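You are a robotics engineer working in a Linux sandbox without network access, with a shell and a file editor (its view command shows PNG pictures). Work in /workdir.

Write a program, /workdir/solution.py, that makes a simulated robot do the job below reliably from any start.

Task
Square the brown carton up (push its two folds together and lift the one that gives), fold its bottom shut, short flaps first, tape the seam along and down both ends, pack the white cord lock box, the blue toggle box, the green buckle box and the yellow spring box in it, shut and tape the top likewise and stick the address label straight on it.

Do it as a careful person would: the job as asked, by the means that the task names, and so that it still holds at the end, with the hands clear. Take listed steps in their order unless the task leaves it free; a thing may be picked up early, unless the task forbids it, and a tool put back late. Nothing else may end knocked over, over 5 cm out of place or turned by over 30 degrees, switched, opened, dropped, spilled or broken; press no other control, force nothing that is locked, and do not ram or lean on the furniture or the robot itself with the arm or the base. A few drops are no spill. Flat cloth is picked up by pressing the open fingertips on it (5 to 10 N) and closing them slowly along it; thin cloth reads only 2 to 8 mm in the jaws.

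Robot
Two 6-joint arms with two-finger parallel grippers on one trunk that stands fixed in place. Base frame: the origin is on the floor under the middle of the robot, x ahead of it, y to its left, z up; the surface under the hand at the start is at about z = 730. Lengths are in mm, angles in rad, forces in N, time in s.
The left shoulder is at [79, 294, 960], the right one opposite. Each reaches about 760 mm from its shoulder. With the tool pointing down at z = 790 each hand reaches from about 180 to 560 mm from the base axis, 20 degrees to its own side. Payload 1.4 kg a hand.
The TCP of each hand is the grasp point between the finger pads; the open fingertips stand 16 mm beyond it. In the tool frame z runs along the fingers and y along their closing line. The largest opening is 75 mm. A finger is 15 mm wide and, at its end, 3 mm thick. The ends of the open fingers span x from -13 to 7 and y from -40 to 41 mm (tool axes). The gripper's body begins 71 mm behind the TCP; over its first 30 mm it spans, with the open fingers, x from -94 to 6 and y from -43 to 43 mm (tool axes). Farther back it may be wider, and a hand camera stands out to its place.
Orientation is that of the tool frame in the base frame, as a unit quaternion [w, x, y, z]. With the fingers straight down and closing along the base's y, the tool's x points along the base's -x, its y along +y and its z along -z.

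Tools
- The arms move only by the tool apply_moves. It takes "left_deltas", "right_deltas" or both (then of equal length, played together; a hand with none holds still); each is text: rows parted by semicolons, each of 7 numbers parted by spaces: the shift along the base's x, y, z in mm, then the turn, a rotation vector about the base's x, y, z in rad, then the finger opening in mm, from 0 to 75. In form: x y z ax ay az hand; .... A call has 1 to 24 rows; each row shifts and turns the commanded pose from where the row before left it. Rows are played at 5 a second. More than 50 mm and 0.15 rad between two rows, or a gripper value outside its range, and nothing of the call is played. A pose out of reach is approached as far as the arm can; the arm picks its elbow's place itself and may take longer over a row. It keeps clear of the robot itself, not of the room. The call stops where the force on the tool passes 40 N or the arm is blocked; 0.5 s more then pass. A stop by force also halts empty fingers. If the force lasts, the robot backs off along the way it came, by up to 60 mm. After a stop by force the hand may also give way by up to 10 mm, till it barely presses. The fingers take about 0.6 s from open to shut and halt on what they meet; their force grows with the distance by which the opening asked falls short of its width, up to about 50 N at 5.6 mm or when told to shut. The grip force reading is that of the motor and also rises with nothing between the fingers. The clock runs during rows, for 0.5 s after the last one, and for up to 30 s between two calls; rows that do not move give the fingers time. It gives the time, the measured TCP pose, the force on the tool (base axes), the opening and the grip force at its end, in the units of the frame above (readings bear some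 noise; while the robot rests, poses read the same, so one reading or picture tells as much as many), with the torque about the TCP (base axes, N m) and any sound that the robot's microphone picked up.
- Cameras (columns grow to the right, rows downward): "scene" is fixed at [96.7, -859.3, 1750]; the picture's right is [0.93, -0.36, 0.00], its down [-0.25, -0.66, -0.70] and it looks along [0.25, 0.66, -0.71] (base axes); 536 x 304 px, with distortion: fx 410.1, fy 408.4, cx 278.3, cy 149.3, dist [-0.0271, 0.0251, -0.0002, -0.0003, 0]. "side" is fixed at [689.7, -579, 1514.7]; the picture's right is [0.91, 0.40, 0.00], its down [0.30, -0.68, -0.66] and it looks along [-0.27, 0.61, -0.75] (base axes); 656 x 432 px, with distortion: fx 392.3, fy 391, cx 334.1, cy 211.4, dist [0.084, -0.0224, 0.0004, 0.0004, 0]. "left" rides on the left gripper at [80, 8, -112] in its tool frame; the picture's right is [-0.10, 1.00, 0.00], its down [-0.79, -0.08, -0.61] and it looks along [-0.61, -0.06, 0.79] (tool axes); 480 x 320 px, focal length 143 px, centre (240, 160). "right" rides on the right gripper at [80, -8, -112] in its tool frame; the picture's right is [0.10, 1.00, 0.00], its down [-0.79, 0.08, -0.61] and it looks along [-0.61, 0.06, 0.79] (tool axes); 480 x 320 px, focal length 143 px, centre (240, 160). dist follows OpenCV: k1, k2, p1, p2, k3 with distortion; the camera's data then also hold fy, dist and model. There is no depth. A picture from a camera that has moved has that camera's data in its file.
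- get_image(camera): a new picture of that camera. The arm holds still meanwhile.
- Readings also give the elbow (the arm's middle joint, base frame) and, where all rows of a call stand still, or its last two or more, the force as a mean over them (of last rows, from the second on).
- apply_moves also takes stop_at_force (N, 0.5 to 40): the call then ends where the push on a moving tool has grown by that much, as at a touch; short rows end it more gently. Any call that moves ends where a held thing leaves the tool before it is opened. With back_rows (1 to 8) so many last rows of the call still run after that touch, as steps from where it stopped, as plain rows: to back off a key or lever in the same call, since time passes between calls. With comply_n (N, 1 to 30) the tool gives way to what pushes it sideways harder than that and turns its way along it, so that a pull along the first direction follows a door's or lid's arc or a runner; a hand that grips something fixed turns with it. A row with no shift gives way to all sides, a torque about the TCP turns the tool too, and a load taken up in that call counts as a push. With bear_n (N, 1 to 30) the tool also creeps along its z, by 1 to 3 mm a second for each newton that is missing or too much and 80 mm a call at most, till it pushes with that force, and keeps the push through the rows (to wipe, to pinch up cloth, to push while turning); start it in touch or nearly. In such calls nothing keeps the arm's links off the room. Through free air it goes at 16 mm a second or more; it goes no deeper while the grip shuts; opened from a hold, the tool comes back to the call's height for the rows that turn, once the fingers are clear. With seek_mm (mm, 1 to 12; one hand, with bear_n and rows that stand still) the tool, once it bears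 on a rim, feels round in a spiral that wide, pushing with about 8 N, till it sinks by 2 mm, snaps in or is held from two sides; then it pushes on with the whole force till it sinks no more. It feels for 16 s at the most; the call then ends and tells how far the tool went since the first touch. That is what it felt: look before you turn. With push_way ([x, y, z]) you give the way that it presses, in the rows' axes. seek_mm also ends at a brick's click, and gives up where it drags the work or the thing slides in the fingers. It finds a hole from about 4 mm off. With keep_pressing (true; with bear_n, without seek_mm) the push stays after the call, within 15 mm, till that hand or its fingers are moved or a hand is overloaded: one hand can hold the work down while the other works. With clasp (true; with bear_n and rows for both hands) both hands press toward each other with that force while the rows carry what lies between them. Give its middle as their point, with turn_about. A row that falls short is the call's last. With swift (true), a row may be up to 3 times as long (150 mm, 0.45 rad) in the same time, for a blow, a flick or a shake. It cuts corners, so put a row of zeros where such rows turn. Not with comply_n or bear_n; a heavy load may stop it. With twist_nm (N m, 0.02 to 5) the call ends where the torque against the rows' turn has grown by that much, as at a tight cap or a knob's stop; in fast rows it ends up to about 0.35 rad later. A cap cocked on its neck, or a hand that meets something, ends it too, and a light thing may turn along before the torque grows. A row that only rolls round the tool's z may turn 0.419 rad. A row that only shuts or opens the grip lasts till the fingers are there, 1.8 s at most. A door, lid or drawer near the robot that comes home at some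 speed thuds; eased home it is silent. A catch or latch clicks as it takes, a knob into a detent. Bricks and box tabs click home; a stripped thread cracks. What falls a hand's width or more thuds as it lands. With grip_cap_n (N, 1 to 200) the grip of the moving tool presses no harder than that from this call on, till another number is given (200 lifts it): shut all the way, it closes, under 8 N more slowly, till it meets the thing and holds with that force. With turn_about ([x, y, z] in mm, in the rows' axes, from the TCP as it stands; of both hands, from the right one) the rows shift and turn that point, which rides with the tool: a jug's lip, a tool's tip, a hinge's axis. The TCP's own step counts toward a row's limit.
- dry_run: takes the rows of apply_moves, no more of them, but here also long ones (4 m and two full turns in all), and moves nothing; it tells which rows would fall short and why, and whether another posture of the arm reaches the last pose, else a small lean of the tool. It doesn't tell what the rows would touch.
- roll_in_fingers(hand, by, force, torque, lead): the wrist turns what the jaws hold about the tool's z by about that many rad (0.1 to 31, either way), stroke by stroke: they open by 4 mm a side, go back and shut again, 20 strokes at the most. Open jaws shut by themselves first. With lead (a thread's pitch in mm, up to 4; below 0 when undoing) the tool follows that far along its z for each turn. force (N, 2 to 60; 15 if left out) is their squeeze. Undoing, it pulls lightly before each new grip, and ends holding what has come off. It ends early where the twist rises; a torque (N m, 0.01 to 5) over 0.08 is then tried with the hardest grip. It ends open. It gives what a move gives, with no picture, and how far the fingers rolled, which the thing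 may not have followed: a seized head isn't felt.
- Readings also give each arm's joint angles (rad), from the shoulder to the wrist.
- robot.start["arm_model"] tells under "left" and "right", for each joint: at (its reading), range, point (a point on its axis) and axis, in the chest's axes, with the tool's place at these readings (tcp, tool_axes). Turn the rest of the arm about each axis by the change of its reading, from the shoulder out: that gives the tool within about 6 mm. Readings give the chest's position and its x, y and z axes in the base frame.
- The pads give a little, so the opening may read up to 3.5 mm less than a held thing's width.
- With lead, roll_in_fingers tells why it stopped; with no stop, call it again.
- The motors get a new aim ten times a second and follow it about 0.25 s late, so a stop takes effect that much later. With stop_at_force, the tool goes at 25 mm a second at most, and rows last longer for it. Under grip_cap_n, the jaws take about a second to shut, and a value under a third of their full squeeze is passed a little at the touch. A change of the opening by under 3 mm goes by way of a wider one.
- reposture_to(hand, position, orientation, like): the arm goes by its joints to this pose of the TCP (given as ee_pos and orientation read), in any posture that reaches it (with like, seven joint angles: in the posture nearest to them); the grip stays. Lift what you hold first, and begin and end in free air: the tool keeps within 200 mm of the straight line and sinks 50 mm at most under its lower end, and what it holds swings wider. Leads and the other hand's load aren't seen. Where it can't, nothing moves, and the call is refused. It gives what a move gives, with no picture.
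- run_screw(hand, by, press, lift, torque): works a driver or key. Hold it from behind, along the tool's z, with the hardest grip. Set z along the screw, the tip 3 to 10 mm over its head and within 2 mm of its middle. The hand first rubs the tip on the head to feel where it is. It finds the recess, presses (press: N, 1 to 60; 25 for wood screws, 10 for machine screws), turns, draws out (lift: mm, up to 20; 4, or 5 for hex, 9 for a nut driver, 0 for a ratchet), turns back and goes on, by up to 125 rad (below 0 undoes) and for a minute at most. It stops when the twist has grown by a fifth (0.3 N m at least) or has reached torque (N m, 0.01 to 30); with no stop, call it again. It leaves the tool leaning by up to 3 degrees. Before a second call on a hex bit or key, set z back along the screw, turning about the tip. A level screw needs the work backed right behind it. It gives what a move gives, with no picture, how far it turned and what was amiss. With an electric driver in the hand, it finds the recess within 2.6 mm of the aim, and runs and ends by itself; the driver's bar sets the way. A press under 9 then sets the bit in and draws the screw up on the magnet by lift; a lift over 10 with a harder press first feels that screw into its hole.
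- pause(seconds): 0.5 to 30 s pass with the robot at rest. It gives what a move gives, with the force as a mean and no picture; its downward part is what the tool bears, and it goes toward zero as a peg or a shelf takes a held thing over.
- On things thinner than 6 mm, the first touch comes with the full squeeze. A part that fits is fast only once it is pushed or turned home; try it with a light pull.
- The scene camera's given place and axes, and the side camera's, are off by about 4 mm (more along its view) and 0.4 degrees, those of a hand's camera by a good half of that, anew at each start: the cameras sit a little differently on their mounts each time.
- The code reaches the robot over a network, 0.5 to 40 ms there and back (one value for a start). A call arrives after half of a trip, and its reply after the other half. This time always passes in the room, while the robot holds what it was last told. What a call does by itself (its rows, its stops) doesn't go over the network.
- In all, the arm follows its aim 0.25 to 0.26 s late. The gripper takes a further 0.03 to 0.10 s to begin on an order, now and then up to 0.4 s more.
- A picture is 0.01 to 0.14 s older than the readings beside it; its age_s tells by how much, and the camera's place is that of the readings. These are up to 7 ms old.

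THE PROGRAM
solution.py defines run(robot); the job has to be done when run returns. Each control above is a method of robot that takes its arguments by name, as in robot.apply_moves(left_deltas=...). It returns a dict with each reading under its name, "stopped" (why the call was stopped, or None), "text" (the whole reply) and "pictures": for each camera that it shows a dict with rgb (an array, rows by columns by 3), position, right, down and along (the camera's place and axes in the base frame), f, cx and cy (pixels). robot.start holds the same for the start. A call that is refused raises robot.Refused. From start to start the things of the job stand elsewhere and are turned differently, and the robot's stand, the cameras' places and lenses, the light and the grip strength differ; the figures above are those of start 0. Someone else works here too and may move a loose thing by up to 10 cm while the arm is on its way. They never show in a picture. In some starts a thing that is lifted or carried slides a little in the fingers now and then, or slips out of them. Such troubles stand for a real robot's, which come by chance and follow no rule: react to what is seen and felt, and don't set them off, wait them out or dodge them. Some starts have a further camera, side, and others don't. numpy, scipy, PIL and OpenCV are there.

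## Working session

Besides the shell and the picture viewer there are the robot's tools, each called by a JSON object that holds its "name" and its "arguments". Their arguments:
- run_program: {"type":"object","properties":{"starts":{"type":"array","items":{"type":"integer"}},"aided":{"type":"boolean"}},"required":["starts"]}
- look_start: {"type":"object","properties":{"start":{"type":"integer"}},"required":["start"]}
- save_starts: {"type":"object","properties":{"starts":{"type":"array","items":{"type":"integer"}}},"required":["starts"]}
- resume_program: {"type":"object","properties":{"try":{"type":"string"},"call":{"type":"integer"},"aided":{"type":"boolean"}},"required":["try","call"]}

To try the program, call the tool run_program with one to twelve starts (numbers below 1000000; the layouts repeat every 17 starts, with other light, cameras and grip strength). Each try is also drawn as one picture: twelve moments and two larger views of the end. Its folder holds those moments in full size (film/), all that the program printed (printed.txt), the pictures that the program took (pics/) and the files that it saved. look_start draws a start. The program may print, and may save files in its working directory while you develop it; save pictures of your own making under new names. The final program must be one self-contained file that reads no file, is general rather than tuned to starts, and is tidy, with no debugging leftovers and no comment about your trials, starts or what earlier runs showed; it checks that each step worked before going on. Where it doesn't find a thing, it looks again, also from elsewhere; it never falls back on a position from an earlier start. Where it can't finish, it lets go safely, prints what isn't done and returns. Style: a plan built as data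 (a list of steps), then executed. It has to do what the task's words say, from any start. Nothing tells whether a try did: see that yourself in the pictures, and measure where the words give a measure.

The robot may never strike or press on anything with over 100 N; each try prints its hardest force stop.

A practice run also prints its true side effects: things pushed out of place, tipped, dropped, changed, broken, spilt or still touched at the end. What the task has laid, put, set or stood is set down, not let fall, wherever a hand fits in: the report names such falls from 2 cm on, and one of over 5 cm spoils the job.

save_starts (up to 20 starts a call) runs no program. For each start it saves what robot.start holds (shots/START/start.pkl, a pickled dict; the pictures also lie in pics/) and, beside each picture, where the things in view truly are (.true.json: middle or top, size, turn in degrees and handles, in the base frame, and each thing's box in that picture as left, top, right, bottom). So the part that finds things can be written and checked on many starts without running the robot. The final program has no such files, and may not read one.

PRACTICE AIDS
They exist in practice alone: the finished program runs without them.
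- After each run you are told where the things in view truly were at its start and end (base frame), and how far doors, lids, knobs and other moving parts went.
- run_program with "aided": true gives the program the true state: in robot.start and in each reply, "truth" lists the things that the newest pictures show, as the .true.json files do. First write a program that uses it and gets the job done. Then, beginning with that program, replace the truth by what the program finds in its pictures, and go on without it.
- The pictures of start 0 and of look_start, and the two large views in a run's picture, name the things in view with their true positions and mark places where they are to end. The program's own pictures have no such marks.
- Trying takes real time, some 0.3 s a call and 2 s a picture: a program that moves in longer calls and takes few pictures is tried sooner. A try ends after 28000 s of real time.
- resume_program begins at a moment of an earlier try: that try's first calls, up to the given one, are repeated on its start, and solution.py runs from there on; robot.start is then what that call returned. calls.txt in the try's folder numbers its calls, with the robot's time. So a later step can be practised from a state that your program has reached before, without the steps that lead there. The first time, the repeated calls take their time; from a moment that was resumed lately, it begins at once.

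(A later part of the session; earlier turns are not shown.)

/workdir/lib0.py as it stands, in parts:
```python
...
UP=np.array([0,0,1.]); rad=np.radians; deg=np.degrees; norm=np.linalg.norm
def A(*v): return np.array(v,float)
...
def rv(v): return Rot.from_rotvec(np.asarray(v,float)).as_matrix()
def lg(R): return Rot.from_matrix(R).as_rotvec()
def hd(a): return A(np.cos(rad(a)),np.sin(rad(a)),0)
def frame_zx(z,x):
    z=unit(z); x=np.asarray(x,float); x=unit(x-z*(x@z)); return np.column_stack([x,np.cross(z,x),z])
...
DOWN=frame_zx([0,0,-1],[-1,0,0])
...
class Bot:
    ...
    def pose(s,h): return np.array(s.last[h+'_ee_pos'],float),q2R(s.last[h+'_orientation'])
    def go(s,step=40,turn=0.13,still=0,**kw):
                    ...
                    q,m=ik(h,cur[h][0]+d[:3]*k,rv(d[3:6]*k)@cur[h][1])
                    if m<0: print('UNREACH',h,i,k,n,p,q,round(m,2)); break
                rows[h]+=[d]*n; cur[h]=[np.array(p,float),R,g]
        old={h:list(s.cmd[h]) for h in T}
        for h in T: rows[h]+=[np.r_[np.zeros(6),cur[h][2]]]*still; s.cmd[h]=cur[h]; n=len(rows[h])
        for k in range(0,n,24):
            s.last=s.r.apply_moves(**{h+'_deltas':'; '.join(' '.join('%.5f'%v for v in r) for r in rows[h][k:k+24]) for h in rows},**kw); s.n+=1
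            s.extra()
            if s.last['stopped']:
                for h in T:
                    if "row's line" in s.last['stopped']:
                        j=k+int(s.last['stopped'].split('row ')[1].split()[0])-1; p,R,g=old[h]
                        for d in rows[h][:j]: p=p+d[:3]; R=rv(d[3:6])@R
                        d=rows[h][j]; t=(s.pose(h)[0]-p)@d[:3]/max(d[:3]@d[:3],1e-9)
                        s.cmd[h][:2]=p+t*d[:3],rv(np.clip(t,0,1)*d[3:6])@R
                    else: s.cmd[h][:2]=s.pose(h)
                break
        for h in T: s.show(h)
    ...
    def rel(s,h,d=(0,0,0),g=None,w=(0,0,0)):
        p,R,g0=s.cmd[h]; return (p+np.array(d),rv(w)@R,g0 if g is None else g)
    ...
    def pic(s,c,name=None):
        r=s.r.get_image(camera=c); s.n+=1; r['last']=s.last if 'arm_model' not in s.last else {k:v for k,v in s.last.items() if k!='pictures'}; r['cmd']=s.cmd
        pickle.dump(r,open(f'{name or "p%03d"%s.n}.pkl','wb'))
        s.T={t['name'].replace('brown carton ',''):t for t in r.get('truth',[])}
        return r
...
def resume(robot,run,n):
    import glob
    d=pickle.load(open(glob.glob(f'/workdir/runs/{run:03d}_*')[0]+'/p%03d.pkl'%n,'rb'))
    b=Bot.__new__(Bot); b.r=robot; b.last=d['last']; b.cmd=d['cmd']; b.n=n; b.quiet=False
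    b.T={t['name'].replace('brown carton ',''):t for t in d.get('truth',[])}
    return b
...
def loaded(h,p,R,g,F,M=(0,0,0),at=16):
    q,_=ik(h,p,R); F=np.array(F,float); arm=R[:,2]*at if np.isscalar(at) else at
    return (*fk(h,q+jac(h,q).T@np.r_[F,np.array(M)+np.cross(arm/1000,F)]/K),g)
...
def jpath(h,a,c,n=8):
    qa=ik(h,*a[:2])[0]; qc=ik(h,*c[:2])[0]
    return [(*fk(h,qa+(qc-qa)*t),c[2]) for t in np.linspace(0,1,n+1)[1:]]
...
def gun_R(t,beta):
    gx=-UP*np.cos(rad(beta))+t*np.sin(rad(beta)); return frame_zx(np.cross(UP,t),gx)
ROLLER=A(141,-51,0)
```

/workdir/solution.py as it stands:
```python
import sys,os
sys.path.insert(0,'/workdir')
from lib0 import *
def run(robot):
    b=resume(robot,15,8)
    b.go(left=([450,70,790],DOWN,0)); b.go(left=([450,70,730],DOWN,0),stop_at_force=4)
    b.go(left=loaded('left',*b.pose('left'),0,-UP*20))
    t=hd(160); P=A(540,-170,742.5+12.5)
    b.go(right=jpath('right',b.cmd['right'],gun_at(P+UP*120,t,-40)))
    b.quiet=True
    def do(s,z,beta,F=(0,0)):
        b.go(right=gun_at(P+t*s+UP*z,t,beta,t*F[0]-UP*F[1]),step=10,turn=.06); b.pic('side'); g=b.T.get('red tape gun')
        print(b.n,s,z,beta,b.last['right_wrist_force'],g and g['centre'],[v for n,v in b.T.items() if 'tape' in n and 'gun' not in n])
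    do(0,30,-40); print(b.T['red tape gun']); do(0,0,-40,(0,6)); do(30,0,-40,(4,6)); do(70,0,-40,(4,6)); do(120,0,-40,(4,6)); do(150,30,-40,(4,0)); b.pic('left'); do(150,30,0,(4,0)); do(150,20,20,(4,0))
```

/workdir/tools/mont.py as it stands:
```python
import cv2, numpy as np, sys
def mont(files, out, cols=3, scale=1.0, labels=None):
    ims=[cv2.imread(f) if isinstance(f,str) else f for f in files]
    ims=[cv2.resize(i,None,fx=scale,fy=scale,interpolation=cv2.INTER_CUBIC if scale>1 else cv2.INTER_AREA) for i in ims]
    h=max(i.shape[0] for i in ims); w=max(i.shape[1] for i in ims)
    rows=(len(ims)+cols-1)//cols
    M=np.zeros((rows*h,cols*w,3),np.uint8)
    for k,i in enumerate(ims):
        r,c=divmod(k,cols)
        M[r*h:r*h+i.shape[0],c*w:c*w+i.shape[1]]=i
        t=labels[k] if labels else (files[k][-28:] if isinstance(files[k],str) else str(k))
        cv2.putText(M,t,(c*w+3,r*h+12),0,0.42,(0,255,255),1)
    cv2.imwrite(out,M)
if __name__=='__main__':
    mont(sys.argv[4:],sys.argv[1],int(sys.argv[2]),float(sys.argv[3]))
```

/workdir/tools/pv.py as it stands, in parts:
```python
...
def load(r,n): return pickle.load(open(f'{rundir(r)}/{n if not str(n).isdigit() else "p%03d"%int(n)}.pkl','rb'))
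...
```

View /workdir/start0/pics/000_side.png

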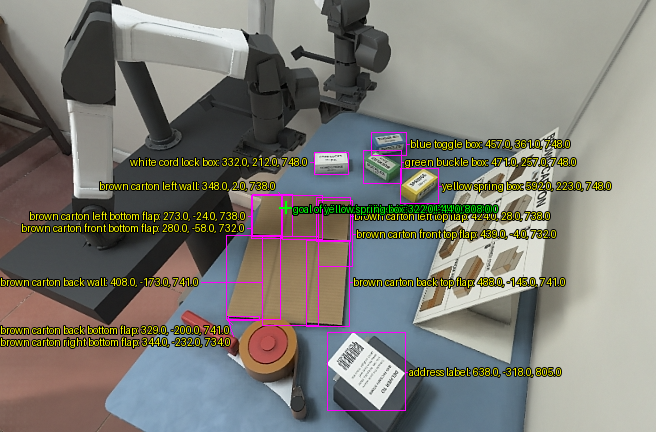

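View /workdir/start0/pics/000_scene.png

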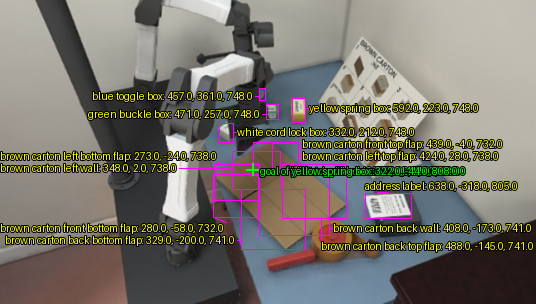

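```bash
cd /workdir && ls pics v start0 start0/pics runs/012_start4 runs/012_start4/film && cat runs/012_start4/calls.txt | cut -c1-200 | head -50
```

```text
pics:

runs/012_start4:
calls.txt
film
film.png
p017.pkl
p019.pkl
p021.pkl
p023.pkl
p025.pkl
p027.pkl
p029.pkl
p031.pkl
p033.pkl
pics
printed.txt
solution.py

runs/012_start4/film:
00_0s.png
01_5s.png
02_5s.png
03_11s.png
04_11s.png
05_16s.png
06_16s.png
07_22s.png
08_22s.png
09_31s.png
10_31s.png
11_31s.png

start0:
pics

start0/pics:
000_left.json
000_left.png
000_right.json
000_right.png
000_scene.json
000_scene.png
000_side.json
000_side.png

v:
m.png
m1.png
m2.png
m3.png
s0_left.png
s0_right.png
s0_scene.png
s0_side.png
s10_left.png
s10_right.png
s10_scene.png
s10_side.png
s11_left.png
s11_right.png
s11_scene.png
s11_side.png
s12_left.png
s12_right.png
s12_scene.png
s12_side.png
s13_left.png
s13_right.png
s13_scene.png
s13_side.png
s14_left.png
s14_right.png
s14_scene.png
s14_side.png
s15_left.png
s15_right.png
s15_scene.png
s15_side.png
s16_left.png
s16_right.png
s16_scene.png
s16_side.png
s1_left.png
s1_right.png
s1_scene.png
s1_side.png
s2_left.png
s2_right.png
s2_scene.png
s2_side.png
s3_left.png
s3_right.png
s3_scene.png
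s3_side.png
s4_left.png
s4_right.png
s4_scene.png
s4_side.png
s5_left.png
s5_right.png
s5_scene.png
s5_side.png
s6_left.png
s6_right.png
s6_scene.png
s6_side.png
s7_left.png
s7_right.png
s7_scene.png
s7_side.png
s8_left.png
s8_right.png
s8_scene.png
s8_side.png
s9_left.png
s9_right.png
s9_scene.png
s9_side.png
1 2.7 s apply_moves
2 5.1 s apply_moves
3 7.7 s apply_moves
4 9.2 s apply_moves
5 9.2 s get_image
6 9.9 s apply_moves
7 9.9 s get_image
8 11.3 s apply_moves
9 11.3 s get_image
10 12.5 s apply_moves
11 12.5 s get_image
12 13.6 s apply_moves
13 13.6 s get_image
14 14.7 s apply_moves
15 14.7 s get_image
16 16.4 s apply_moves
17 16.4 s get_image
18 17.5 s apply_moves
19 17.6 s get_image
20 18.5 s apply_moves
21 18.5 s get_image
22 19.5 s apply_moves
23 19.5 s get_image
24 20.6 s apply_moves
25 20.6 s get_image
26 21.7 s apply_moves
27 21.7 s get_image
28 22.8 s apply_moves
29 22.8 s get_image
30 25.1 s apply_moves
31 25.1 s get_image
32 30.6 s pause
33 30.6 s get_image
```

```bash
cd /workdir && cat runs/015_start4/solution.py && cat runs/015_start4/printed.txt | cut -c1-220 | head -40; python3 - <<'E'
import json,glob
for f in glob.glob('/workdir/shots/4/pics/*true.json'):
    for t in json.load(open(f))['things']:
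        if 'gun' in t['name'] or 'label' in t['name']: print(f[-20:],t)
E
```

```text
import sys,os
sys.path.insert(0,'/workdir')
from lib0 import *
def run(robot):
    b=Bot(robot)
    b.go(right=([380,-440,900],DOWN,75))
    b.pic('right'); g=b.T['red tape gun']; print(g)
    ex=hd(g['yaw']); ey=hd(g['yaw']+90); H=A(*g['handles'][0])+ex*25
    R=frame_zx(-UP,-ex)
    b.go(right=[(H+UP*60,R,60),(H-UP*6,R,60)],still=2); b.pic('right')
    b.go(right=b.rel('right',g=0),still=4); b.pic('right'); print(b.T['red tape gun'],b.last['right_gripper_force'])
    b.go(right=b.rel('right',UP*150),step=15,still=3); b.pic('right'); print(b.T['red tape gun'],b.last['right_moment'])
    b.go(right=([380,-150,900],rv([0,0,1.2])@DOWN,0),still=3); b.pic('right'); g=b.T['red tape gun']; print(g)
    head=A(*g['centre'])+hd(g['yaw'])*140-hd(g['yaw']+90)*45
    for az,dist,dz,tilt in ((-60,20,175,-10),(-60,110,120,15),(-30,130,30,55),(-90,130,30,55)):
        R=frame_zx(hd(az)*np.sin(rad(tilt))-UP*np.cos(rad(tilt)),-hd(az))
        cam=head-hd(az)*dist+UP*dz; p=cam-R@A(80,8,-112)
        b.go(left=(p,R,75)); b.pic('left')
 #1 t2.8 r p [ 375.3 -438.3  900.1] err [-4.7  1.7  0.1] [-0.3  0.5 -0.3] F [-2.0, 1.3, 0.0] gap 75.1
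{'name': 'red tape gun', 'centre': [476.0, -457.0, 759.0], 'size': [307.0, 125.0, 58.0], 'yaw': 0.0, 'tilt': 0, 'foot_top_z': [730.0, 788.0], 'handles': [[383.0, -474.0, 759.0]]}
 #3 t4.7 r p [ 412.2 -475.9  759.5] err [ 4.2 -1.9  6.5] [-0.7 -0.3  0. ] F [0.2, -0.2, 0.2] gap 59.8
 #5 t6.7 r p [ 412.5 -475.1  757.9] err [ 4.5 -1.1  4.9] [-0.3 -0.5 -0.1] F [0.4, 0.5, 3.0] gap 22.0
{'name': 'red tape gun', 'centre': [477.0, -456.0, 759.0], 'size': [307.0, 125.0, 58.0], 'yaw': 3.0, 'tilt': 1, 'foot_top_z': [729.0, 789.0], 'handles': [[384.0, -478.0, 759.0]]} 53.6
 #7 t9.8 r p [ 397.9 -469.3  884.4] err [-10.1   4.7 -18.6] [ 1.   3.9 -0.1] F [0.3, 0.0, -4.4] gap 22.0
{'name': 'red tape gun', 'centre': [461.0, -451.0, 879.0], 'size': [307.0, 125.0, 58.0], 'yaw': 3.0, 'tilt': 5, 'foot_top_z': [837.0, 921.0], 'handles': [[369.0, -473.0, 886.0]]} [-0.06, 0.4, 0.0]
 #9 t12.9 r p [ 372.1 -154.8  892. ] err [-7.9 -4.8 -8. ] [-1.7  1.6 -0.6] F [-0.9, -0.9, -5.2] gap 22.0
{'name': 'red tape gun', 'centre': [378.0, -82.0, 884.0], 'size': [307.0, 125.0, 58.0], 'yaw': 71.0, 'tilt': 8, 'foot_top_z': [833.0, 936.0], 'handles': [[365.0, -175.0, 898.0]]}
UNREACH left 0 5 9 [478.87  -2.34 934.81] [ 0.5   0.85  0.8   1.58  1.6  -0.08] -0.11
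  !! left hand out of reach, approached as far as the arm can: row 5 (row 5: joint 4 at its end (1 is at the shoulder); short by 9.0 mm and 0.035 rad)
 #11 t14.4 l p [411.8 123.6 941.7] err [-67.1 125.9   6.9] [-3.3 -4.7 28.9] F [-1.7, 1.1, -0.7] gap 75.2
UNREACH left 0 1 4 [457.33  34.96 916.52] [ 0.66  1.21  0.24  1.76  1.6  -0.39] -0.35
 #13 t15.7 l p [390.9 159.  918.5] err [-66.4 124.    2. ] [-7.8  6.1 27. ] F [2.0, -0.9, 0.7] gap 75.2
 #15 t17.6 l p [402.9 150.2 917.9] err [-65.8 125.2   2.6] [-23.2   8.8  14. ] F [1.9, 0.1, -0.5] gap 75.2
 #17 t19.9 l p [388.9 152.7 919.6] err [-69.2 124.6   4.3] [-4.1 24.1 14.7] F [-1.2, -0.5, 0.4] gap 75.2
s/000_side.true.json {'name': 'address label', 'centre': [643.0, -357.0, 805.0], 'size': [76.0, 114.0, 0.0], 'yaw': -90.0, 'tilt': 0, 'foot_top_z': [804.0, 806.0], 'box': [306, 345, 373, 400]}
/000_scene.true.json {'name': 'address label', 'centre': [643.0, -357.0, 805.0], 'size': [76.0, 114.0, 0.0], 'yaw': -90.0, 'tilt': 0, 'foot_top_z': [804.0, 806.0], 'box': [358, 218, 411, 261]}
/000_right.true.json {'name': 'address label', 'centre': [643.0, -357.0, 805.0], 'size': [76.0, 114.0, 0.0], 'yaw': -90.0, 'tilt': 0, 'foot_top_z': [804.0, 806.0], 'box': [121, 181, 147, 202]}
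s/000_left.true.json {'name': 'address label', 'centre': [643.0, -357.0, 805.0], 'size': [76.0, 114.0, 0.0], 'yaw': -90.0, 'tilt': 0, 'foot_top_z': [804.0, 806.0], 'box': [29, 211, 80, 231]}
```

{"name": "save_starts", "arguments": {"starts": [17,18,19,20,21,22,23,24,25,26,27,28,29,30,31,32,33]}}

```text
shots/17: start.pkl, pics/000_scene.true.json, pics/000_right.true.json, pics/000_left.true.json, pics/000_side.true.json
shots/18: start.pkl, pics/000_scene.true.json, pics/000_right.true.json, pics/000_left.true.json, pics/000_side.true.json
shots/19: start.pkl, pics/000_scene.true.json, pics/000_right.true.json, pics/000_left.true.json, pics/000_side.true.json
shots/20: start.pkl, pics/000_scene.true.json, pics/000_right.true.json, pics/000_left.true.json, pics/000_side.true.json
shots/21: start.pkl, pics/000_scene.true.json, pics/000_right.true.json, pics/000_left.true.json, pics/000_side.true.json
shots/22: start.pkl, pics/000_scene.true.json, pics/000_right.true.json, pics/000_left.true.json, pics/000_side.true.json
shots/23: start.pkl, pics/000_scene.true.json, pics/000_right.true.json, pics/000_left.true.json, pics/000_side.true.json
shots/24: start.pkl, pics/000_scene.true.json, pics/000_right.true.json, pics/000_left.true.json, pics/000_side.true.json
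shots/25: start.pkl, pics/000_scene.true.json, pics/000_right.true.json, pics/000_left.true.json, pics/000_side.true.json
shots/26: start.pkl, pics/000_scene.true.json, pics/000_right.true.json, pics/000_left.true.json, pics/000_side.true.json
shots/27: start.pkl, pics/000_scene.true.json, pics/000_right.true.json, pics/000_left.true.json, pics/000_side.true.json
shots/28: start.pkl, pics/000_scene.true.json, pics/000_right.true.json, pics/000_left.true.json, pics/000_side.true.json
shots/29: start.pkl, pics/000_scene.true.json, pics/000_right.true.json, pics/000_left.true.json, pics/000_side.true.json
shots/30: start.pkl, pics/000_scene.true.json, pics/000_right.true.json, pics/000_left.true.json, pics/000_side.true.json
shots/31: start.pkl, pics/000_scene.true.json, pics/000_right.true.json, pics/000_left.true.json, pics/000_side.true.json
shots/32: start.pkl, pics/000_scene.true.json, pics/000_right.true.json, pics/000_left.true.json, pics/000_side.true.json
shots/33: start.pkl, pics/000_scene.true.json, pics/000_right.true.json, pics/000_left.true.json, pics/000_side.true.json
```

```bash
cd /workdir && cat >> lib0.py <<'E'
def gun_rev(P,t,beta,F=(0,0,0),roller=A(209,34,0)):
    """reversed grip: head along tool +x"""
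    gx=-UP*np.cos(rad(beta))+t*np.sin(rad(beta)); R=frame_zx(np.cross(t,UP),gx); arm=R@roller; f=A(*F); W=UP*4.5
    return loaded('right',P-arm,R,0,f+W,M=np.cross(arm/1000,f)+np.cross(R@A(roller[0]-119,-15,0)/1000,W),at=0)
def tilt(az,a,x=None):
    """tool pointing toward azimuth az, a deg off straight down"""
    z=hd(az)*np.sin(rad(a))-UP*np.cos(rad(a)); return frame_zx(z,-hd(az)-UP if x is None else x)
E
python3 - <<'E'
import re
s=open('/workdir/lib0.py').read()
s=s.replace("            if s.last['stopped']:\n","            if 'out of reach' in s.last['text']:\n                for h in T: s.cmd[h][:2]=s.pose(h)\n                break\n            if s.last['stopped']:\n")
open('/workdir/lib0.py','w').write(s)
E
cat > solution.py <<'E'
import sys,os
sys.path.insert(0,'/workdir')
from lib0 import *
def run(robot):
    b=Bot(robot); b.quiet=True
    b.go(right=([380,-440,900],DOWN,75))
    def pick(sg):
        b.pic('right'); g=b.T['red tape gun']; print(g['centre'],g['yaw'])
        ex=hd(g['yaw']); H=A(*g['handles'][0])+ex*40
        R=frame_zx(-UP,ex*sg)
        b.go(right=jpath('right',b.cmd['right'],(H+UP*70,R,60))+[(H-UP*6,R,60)],still=2)
        b.go(right=b.rel('right',g=0),still=4)
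        b.go(right=b.rel('right',UP*100),step=15,still=1)
    pick(-1)
    R=rv([0,0,rad(70)])@DOWN
    b.go(right=[([380,-490,860],R,0),([380,-490,757],R,0)],step=15,still=2)
    b.go(right=b.rel('right',g=60),still=3); b.go(right=b.rel('right',UP*100))
    pick(1)
    t=hd(90); P=A(530,-200,742.5+12.5)
    b.quiet=False
    b.go(right=jpath('right',b.cmd['right'],gun_rev(P+UP*100,t,-40,roller=A(194,34,0))),still=2)
    R=tilt(-90,45)
    b.go(left=([500,90,820],R,75)); b.go(left=([500,90,740],R,75),stop_at_force=5)
    b.pic('left'); print(b.T['red tape gun']); b.pic('side')
E
```

```text
(no output)
```

{"name": "run_program", "arguments": {"starts": [4], "aided": true}}

```text
start 4: the program ran to its end; ended at 41 s after 19 calls; force stops 0; side effects: pk carton left is still touched; pk gun is still touched; picture: runs/019_start4/film.png
truly, at the start (base frame, mm): white cord lock box middle [525.0, 378.0, 748.0], turned 149.0 degrees; brown carton inside top [408.0, 23.0, 808.0], turned -90.0 degrees; blue toggle box middle [325.0, 371.0, 748.0], turned -108.0 degrees; green buckle box middle [616.0, 167.0, 748.0], turned -173.0 degrees; yellow spring box middle [493.0, 209.0, 748.0], turned 143.0 degrees; address label middle [643.0, -357.0, 805.0], turned -90.0 degrees; brown carton back bottom flap middle [364.0, -127.0, 741.0], turned to 0.0 degrees (shut 90.0, open 0.0); brown carton left bottom flap middle [368.0, 58.0, 738.0], turned to 0.0 degrees (shut 90.0, open 0.0); brown carton front bottom flap middle [364.0, 23.0, 732.0], turned to 0.0 degrees (shut 90.0, open 0.0); brown carton right bottom flap middle [368.0, -162.0, 734.0], turned to -0.0 degrees (shut 90.0, open 0.0); brown carton left wall middle [448.0, 58.0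, 738.0], turned to 2.0 degrees (shut 90.0, open 0.0); brown carton back wall middle [448.0, -127.0, 741.0], turned to 178.0 degrees (shut 90.0, open 0.0); brown carton right wall middle [448.0, -162.0, 734.0], turned to 2.0 degrees (shut 90.0, open 0.0); brown carton left top flap middle [528.0, 58.0, 738.0], turned to 0.0 degrees (shut 90.0, open 0.0); brown carton front top flap middle [532.0, 23.0, 732.0], turned to 0.0 degrees (shut 90.0, open 0.0); brown carton back top flap middle [532.0, -127.0, 741.0], turned to 0.0 degrees (shut 90.0, open 0.0)
truly, at the end (base frame, mm): white cord lock box middle [525.0, 378.0, 748.0], turned 149.0 degrees; brown carton inside top [409.0, 22.0, 808.0], turned -90.0 degrees; blue toggle box middle [325.0, 371.0, 748.0], turned -108.0 degrees; green buckle box middle [616.0, 167.0, 748.0], turned -173.0 degrees; yellow spring box middle [493.0, 209.0, 748.0], turned 143.0 degrees; address label middle [643.0, -357.0, 805.0], turned -90.0 degrees; brown carton left top flap middle [528.0, 57.0, 738.0], turned to 0.0 degrees (shut 90.0, open 0.0); brown carton left wall middle [448.0, 58.0, 738.0], turned to 2.0 degrees (shut 90.0, open 0.0); brown carton front top flap middle [532.0, 22.0, 732.0], turned to 0.0 degrees (shut 90.0, open 0.0); red tape gun middle [510.0, -147.0, 991.0], turned -101.0 degrees; brown carton left bottom flap middle [368.0, 58.0, 738.0], turned to 0.0 degrees (shut 90.0, open 0.0); brown carton front bottom flap middle [364.0, 22.0, 732.0], turned to 0.0 degrees (shut 90.0, open 0.0); brown carton back top flap middle [532.0, -128.0, 741.0], turned to 0.0 degrees (shut 90.0, open 0.0); brown carton back wall middle [448.0, -128.0, 741.0], turned to 178.0 degrees (shut 90.0, open 0.0); brown carton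 right top flap middle [528.0, -163.0, 734.0], turned to -0.0 degrees (shut 90.0, open 0.0); brown carton back bottom flap middle [364.0, -127.0, 741.0], turned to 0.0 degrees (shut 90.0, open 0.0)
truly, parts that move: brown carton back bottom flap turns from 90 (shut) to 0 (open) degrees: 0 at the start, 0 to 0 on the way, 0 at the end; brown carton left bottom flap turns from 90 (shut) to 0 (open) degrees: 0 at the start, 0 to 0 on the way, 0 at the end; brown carton front bottom flap turns from 90 (shut) to 0 (open) degrees: 0 at the start, 0 to 0 on the way, 0 at the end; brown carton right bottom flap turns from 90 (shut) to 0 (open) degrees: -0 at the start, -0 to -0 on the way, -0 at the end; brown carton left wall turns from 90 (shut) to 0 (open) degrees: 2 at the start, 2 to 2 on the way, 2 at the end; brown carton back wall turns from 90 (shut) to 0 (open) degrees: 178 at the start, 178 to 178 on the way, 178 at the end; brown carton right wall turns from 90 (shut) to 0 (open) degrees: 2 at the start, 2 to 2 on the way, 2 at the end; brown carton left top flap turns from 90 (shut) to 0 (open) degrees: 0 at the start, 0 to 0 on the way, 0 at the end
[476.0, -457.0, 759.0] 0.0
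[383.0, -432.0, 759.0] 73.0
 #15 t33.7 r p [ 532.2  -98.7 1025.7] err [ -0.1   2.3 -33.9] [-0.8  5.   0.3] F [1.3, -0.5, -5.6] gap 21.7
 #16 t37.0 l p [499.4  94.6 822.7] err [-0.6  4.6  2.7] [ 0.4 -0.5  0.8] F [-1.9, 0.5, 0.9] gap 75.2
  !! stopped in row 2 (left hand): TOUCH; line
 #17 t40.9 l p [503.9  91.3 758.2] err [3.9 1.3 0. ] [ 0.2 -0.8  0.7] F [0.8, -0.8, 2.1] gap 75.2
{'name': 'red tape gun', 'centre': [510.0, -147.0, 991.0], 'size': [307.0, 125.0, 58.0], 'yaw': -101.0, 'tilt': 84, 'foot_top_z': [833.0, 1148.0], 'handles': [[522.0, -72.0, 1048.0]]}
```

```bash
cd /workdir && python3 tools/pv.py 19 2 640 300 510,-100,900 18 19
```

```text
(no output)
```

View /workdir/v/m.png

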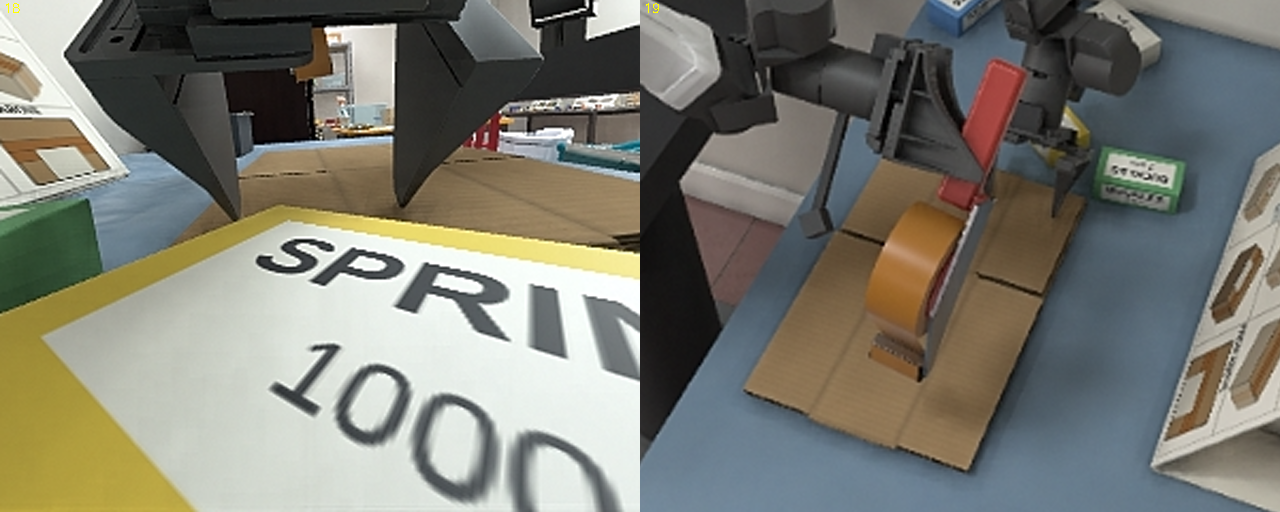

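```bash
cd /workdir && cat >> lib0.py <<'E'
def gun_from_truth(g,G0):
    from scipy.optimize import least_squares
    c=A(*g['centre']); hh=A(*g['handles'][0])-c
    def res(w):
        G=rv(w)@G0; t=deg(np.arccos(abs(G[2,2]))) if g['tilt']<=90 else deg(np.arccos(G[2,2]))
        return np.r_[G@A(-93,-17,0)-hh,1.5*(t-g['tilt']),90*(G[:,0]@hd(g['yaw']+90)),w*1.]
    return c,rv(least_squares(res,np.zeros(3)).x)@G0
class Gun:
    def __init__(s,b,h='right'): s.b=b; s.h=h; s.XR=np.diag([1.,-1,-1])
    def see(s,cam='side',update=True):
        b=s.b; b.pic(cam); p,R=b.pose(s.h); s.c,s.G=gun_from_truth(b.T['red tape gun'],R@s.XR)
        if update: s.XR=R.T@s.G; s.Xp=R.T@(s.c-p)
        s.roller=s.c+s.G@ROLLER
    def at(s,P,t,beta,F=(0,0,0)):
        G=gun_R(t,beta); c=P-G@ROLLER; R=G@s.XR.T; p=c-R@s.Xp; f=A(*F); W=UP*4.5
        return loaded(s.h,p,R,0,f+W,M=np.cross((P-p)/1000,f)+np.cross((c+G@A(22,0,0)-p)/1000,W),at=0)
E
cat > solution.py <<'E'
import sys,os
sys.path.insert(0,'/workdir')
from lib0 import *
def run(robot):
    b=resume(robot,19,19); b.quiet=True
    b.go(left=loaded('left',*b.pose('left'),75,-UP*15))
    t=hd(90); P=A(530,-215,742.5+12.5); g=Gun(b); g.see(); print(g.G,g.roller,deg(lg(g.XR@np.diag([1.,-1,-1]))))
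    def do(s,z,beta,F=(0,0),up=False):
        b.go(right=g.at(P+t*s+UP*z,t,beta,t*F[0]-UP*F[1]),step=10,turn=.06); g.see(update=up)
        print(b.n,s,z,beta,b.last['right_wrist_force'],g.roller.round(),g.G[:,2],round(deg(np.arctan2(g.G[:,0]@t,-g.G[2,0]))),[v for n,v in b.T.items() if 'tape' in n and 'gun' not in n])
    do(0,30,-30,up=True); do(0,15,-30,up=True); do(0,0,-30,(0,6)); do(30,0,-30,(4,6)); do(70,0,-30,(4,6)); do(120,0,-30,(4,6)); do(150,30,-30,(4,0)); do(150,30,0,(4,0)); do(150,10,30,(4,0));do(150,10,50,(4,0))
E
```

```text
(no output)
```

{"name": "resume_program", "arguments": {"try": "019_start4", "call": 19, "aided": true}}

```text
start 4: the program ran to its end; ended at 59 s after 22 calls; force stops 0; side effects: pk carton left is still touched; pk carton left top is still touched; pk gun is still touched; picture: runs/020_start4/film.png
truly, at the start (base frame, mm): white cord lock box middle [525.0, 378.0, 748.0], turned 149.0 degrees; brown carton inside top [408.0, 23.0, 808.0], turned -90.0 degrees; blue toggle box middle [325.0, 371.0, 748.0], turned -108.0 degrees; green buckle box middle [616.0, 167.0, 748.0], turned -173.0 degrees; yellow spring box middle [493.0, 209.0, 748.0], turned 143.0 degrees; address label middle [643.0, -357.0, 805.0], turned -90.0 degrees; brown carton back bottom flap middle [364.0, -127.0, 741.0], turned to 0.0 degrees (shut 90.0, open 0.0); brown carton left bottom flap middle [368.0, 58.0, 738.0], turned to 0.0 degrees (shut 90.0, open 0.0); brown carton front bottom flap middle [364.0, 23.0, 732.0], turned to 0.0 degrees (shut 90.0, open 0.0); brown carton right bottom flap middle [368.0, -162.0, 734.0], turned to -0.0 degrees (shut 90.0, open 0.0); brown carton left wall middle [448.0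, 58.0, 738.0], turned to 2.0 degrees (shut 90.0, open 0.0); brown carton back wall middle [448.0, -127.0, 741.0], turned to 178.0 degrees (shut 90.0, open 0.0); brown carton right wall middle [448.0, -162.0, 734.0], turned to 2.0 degrees (shut 90.0, open 0.0); brown carton left top flap middle [528.0, 58.0, 738.0], turned to 0.0 degrees (shut 90.0, open 0.0); brown carton front top flap middle [532.0, 23.0, 732.0], turned to 0.0 degrees (shut 90.0, open 0.0); brown carton back top flap middle [532.0, -127.0, 741.0], turned to 0.0 degrees (shut 90.0, open 0.0)
truly, at the end (base frame, mm): white cord lock box middle [525.0, 378.0, 748.0], turned 149.0 degrees; brown carton inside top [408.0, 22.0, 808.0], turned -90.0 degrees; blue toggle box middle [325.0, 371.0, 748.0], turned -108.0 degrees; green buckle box middle [616.0, 167.0, 748.0], turned -173.0 degrees; yellow spring box middle [493.0, 209.0, 748.0], turned 143.0 degrees; address label middle [643.0, -357.0, 805.0], turned -90.0 degrees; brown carton left top flap middle [528.0, 58.0, 738.0], turned to 0.2 degrees (shut 90.0, open 0.0); brown carton left wall middle [448.0, 58.0, 738.0], turned to 2.0 degrees (shut 90.0, open 0.0); brown carton front top flap middle [532.0, 22.0, 732.0], turned to 0.0 degrees (shut 90.0, open 0.0); red tape gun middle [528.0, -100.0, 891.0], turned 98.0 degrees; brown carton left bottom flap middle [368.0, 58.0, 738.0], turned to 0.0 degrees (shut 90.0, open 0.0); brown carton front bottom flap middle [364.0, 22.0, 732.0], turned to 0.0 degrees (shut 90.0, open 0.0); brown carton back top flap middle [532.0, -127.0, 741.0], turned to 0.5 degrees (shut 90.0, open 0.0); brown carton right top flap middle [528.0, -163.0, 734.0], turned to -0.1 degrees (shut 90.0, open 0.0);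 brown carton back wall middle [448.0, -127.0, 741.0], turned to 178.0 degrees (shut 90.0, open 0.0); brown carton right wall middle [448.0, -163.0, 734.0], turned to 2.0 degrees (shut 90.0, open 0.0)
truly, parts that move: brown carton back bottom flap turns from 90 (shut) to 0 (open) degrees: 0 at the start, 0 to 0 on the way, 0 at the end; brown carton left bottom flap turns from 90 (shut) to 0 (open) degrees: 0 at the start, 0 to 0 on the way, 0 at the end; brown carton front bottom flap turns from 90 (shut) to 0 (open) degrees: 0 at the start, 0 to 0 on the way, 0 at the end; brown carton right bottom flap turns from 90 (shut) to 0 (open) degrees: -0 at the start, -0 to -0 on the way, -0 at the end; brown carton left wall turns from 90 (shut) to 0 (open) degrees: 2 at the start, 2 to 2 on the way, 2 at the end; brown carton back wall turns from 90 (shut) to 0 (open) degrees: 178 at the start, 178 to 178 on the way, 178 at the end; brown carton right wall turns from 90 (shut) to 0 (open) degrees: 2 at the start, 2 to 2 on the way, 2 at the end; brown carton left top flap turns from 90 (shut) to 0 (open) degrees: 0 at the start, 0 to 0.2 on the way, 0.2 at the end
[[-0.13  0.01 -0.99]
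 [-0.67 -0.74  0.08]
 [-0.73  0.67  0.1 ]] [ 491.02 -203.38  853.36] [ 1.32  5.51 -2.81]
23 0 30 -30 [0.2, -0.1, -2.6] [ 518. -214.  764.] [-1.   -0.02  0.07] -31 []
25 0 15 -30 [0.5, 0.0, -2.4] [ 525. -214.  755.] [-1.   -0.02  0.04] -31 []
27 0 0 -30 [-1.0, 0.3, 7.3] [ 538. -211.  754.] [-1.   -0.01 -0.02] -30 []
29 30 0 -30 [-1.5, -1.5, 4.9] [ 545. -150.  755.] [-1.   -0.09 -0.03] -25 []
31 70 0 -30 [-0.8, -1.8, 3.7] [ 546. -103.  755.] [-0.99 -0.11 -0.03] -24 []
33 120 0 -30 [-1.1, -1.7, 4.4] [543. -47. 754.] [-0.99 -0.1  -0.04] -23 []
35 150 30 -30 [0.0, 0.3, -2.5] [523. -27. 755.] [-0.99 -0.1   0.03] -25 []
37 150 30 0 [0.7, 1.0, -4.7] [515. -19. 762.] [-0.99 -0.14  0.02] 4 []
UNREACH right 0 4 12 [ 542.35 -156.88  965.25] [ 0.51  0.49  2.3  -1.5   1.99  0.27] -0.03
  !! right hand out of reach, approached as far as the arm can: row 5 (row 5: joint 4 at its end (1 is at the shoulder); short by 10.0 mm and 0.035 rad)
39 150 10 30 [0.9, 1.2, -4.0] [514. -16. 766.] [-0.99 -0.16  0.  ] 14 []
UNREACH right 0 2 13 [ 542.75 -201.53  910.16] [ 0.44  0.61  2.36 -1.51  1.86  0.38] -0.03
  !! right hand out of reach, approached as far as the arm can: row 1 (row 1: joint 4 at its end (1 is at the shoulder); short by 6.0 mm and 0.035 rad)
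41 150 10 50 [0.8, -0.2, -2.8] [513. -15. 768.] [-0.98 -0.19 -0.01] 15 []
```

```bash
cd /workdir && python3 tools/pv.py 20 3 480 150 530,-110,790 25 27 29 33 37 41
```

```text
(no output)
```

View /workdir/v/m.png

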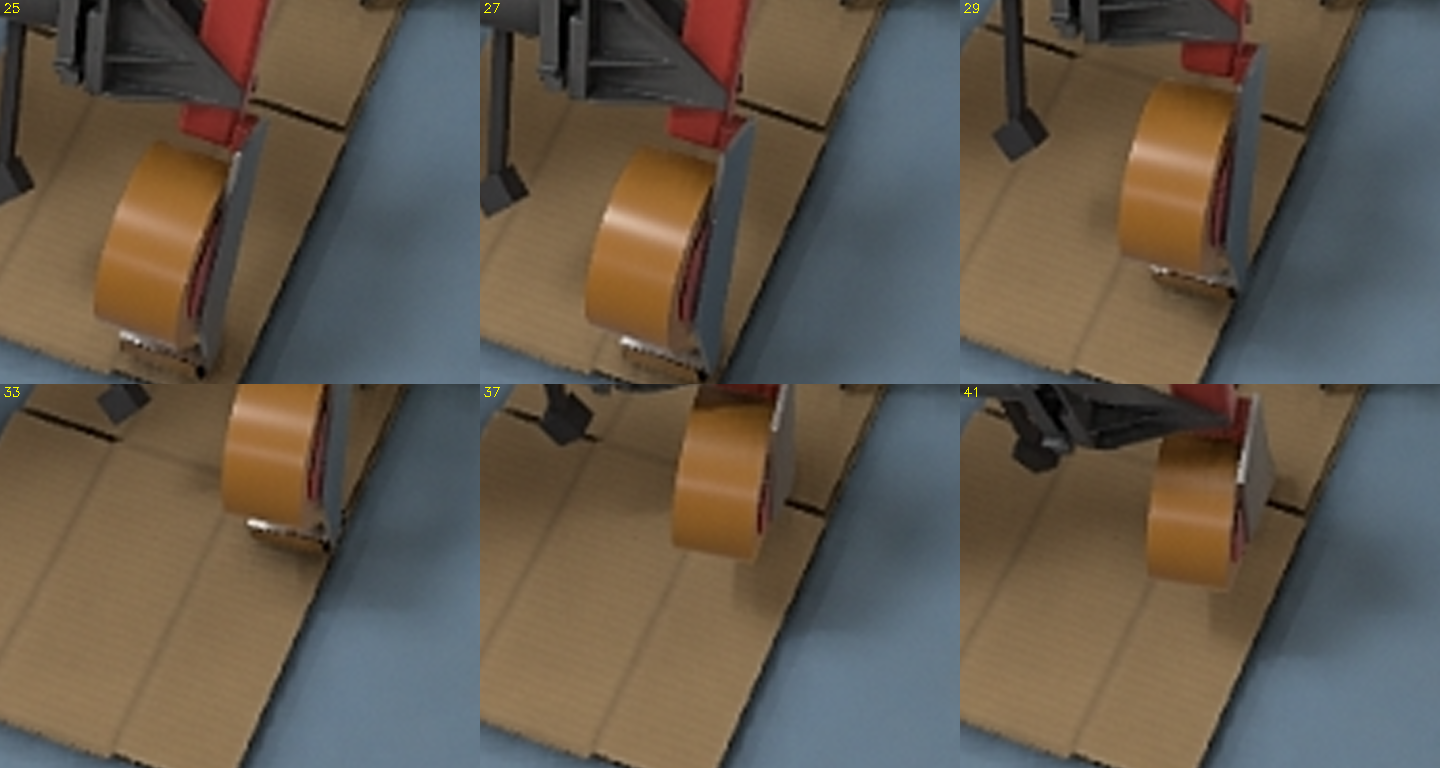

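```bash
cd /workdir && ls runs/016_start6 runs/016_start6/pics && cat runs/016_start6/solution.py && python3 tools/pv.py 16 3 520 150 530,-110,790
```

```text
runs/016_start6:
calls.txt
film
film.png
p002.pkl
p008.pkl
p010.pkl
p012.pkl
p014.pkl
p016.pkl
p018.pkl
p020.pkl
p022.pkl
p024.pkl
p026.pkl
p028.pkl
p030.pkl
p032.pkl
p034.pkl
p036.pkl
pics
printed.txt
solution.py

runs/016_start6/pics:
000_left.json
000_left.png
000_right.json
000_right.png
000_scene.json
000_scene.png
000_side.json
000_side.png
002_right.json
002_right.png
010_side.json
010_side.png
013_side.json
013_side.png
015_side.json
015_side.png
017_side.json
017_side.png
019_side.json
019_side.png
021_side.json
021_side.png
024_side.json
024_side.png
026_side.json
026_side.png
029_side.json
029_side.png
031_side.json
031_side.png
033_side.json
033_side.png
035_side.json
035_side.png
038_side.json
038_side.png
040_side.json
040_side.png
042_side.json
042_side.png
import sys,os
sys.path.insert(0,'/workdir')
from lib0 import *
def run(robot):
    b=Bot(robot); b.quiet=True
    b.go(right=([330,-440,900],DOWN,75))
    b.pic('right'); g=b.T['red tape gun']; print(g, b.T.get('label feeder'))
    ex=hd(g['yaw']); H=A(*g['handles'][0])+ex*25
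    R=frame_zx(-UP,-ex)
    b.go(right=[(H+UP*60,R,60),(H-UP*8,R,60)],still=2)
    b.go(right=b.rel('right',g=0),still=4)
    b.go(right=b.rel('right',UP*60),step=15)
    fx=hd(-14); fy=hd(76); c=A(622,-275,0)+fx*26
    def at(a,l,beta,F=(0,0),z=768):
        R=frame_zx(-UP,-hd(-14-beta)); P=c+fx*a+fy*l+UP*z; arm=R@A(-209,-34,0)
        f=fx*F[0]+fy*F[1]; W=UP*4.5
        return loaded('right',P-arm,R,0,f+W,M=np.cross(arm/1000,f)+np.cross(R@A(-.12,0,0),W),at=0)
    def do(*a,**k):
        b.go(right=at(*a,**k),step=10,turn=.06); b.pic('side'); g=b.T.get('red tape gun')
        if g:
            P=A(*g['centre'])+hd(g['yaw'])*141-hd(g['yaw']+90)*51-c
            print(b.n,a,'roller',round(P@fx),round(P@fy),g['centre'][2],'beta',-14-g['yaw'],g['tilt'],b.last['right_wrist_force'],[n for n in b.T if 'tape' in n and 'gun' not in n])
    do(-110,100,0,z=785); do(-15,100,0,z=775); do(-15,72,0,(0,-5)); do(-40,72,0,(0,-5)); do(-62,72,0,(0,-5));do(-72,60,0,(3,-4)); do(-72,20,-15,(5,-3)); do(-72,-40,-45,(5,-3))
    do(-70,-66,-60,(5,-3)); do(-50,-72,-60,(3,4)); do(-15,-72,-60,(3,5)); do(-15,-72,-40,(3,5)); do(-15,-75,-20,(5,5)); do(-5,-85,0,(7,5)); do(-5,-130,0)
```

View /workdir/v/m.png

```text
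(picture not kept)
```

```bash
cd /workdir
cat > solution.py <<'E'
import sys,os
sys.path.insert(0,'/workdir')
from lib0 import *
def run(robot):
    b=resume(robot,19,19); b.quiet=True
    b.go(left=[b.rel('left',UP*100),([380,250,880],DOWN,75)])
    t=hd(125); P=A(530,60,740+12.5); g=Gun(b); g.see()
    def do(s,z,beta,F=(0,0),up=False):
        b.go(right=g.at(P+t*s+UP*z,t,beta,t*F[0]-UP*F[1]),step=15,turn=.08,still=3); g.see(update=up)
        print(b.n,s,z,beta,b.last['right_wrist_force'],g.roller.round(),g.G[:,2],round(deg(np.arctan2(g.G[:,0]@t,-g.G[2,0]))),[v for n,v in b.T.items() if 'tape' in n and 'gun' not in n],b.T['left wall']['centre'])
    do(0,70,0,up=True)
    for beta,F in((0,18),(25,10),(45,10),(60,10)):
        do(0,40,beta,up=True); do(0,0,beta,(0,F)); do(20,0,beta,(0,F)); do(20,70,beta)
E
```

```text
(no output)
```

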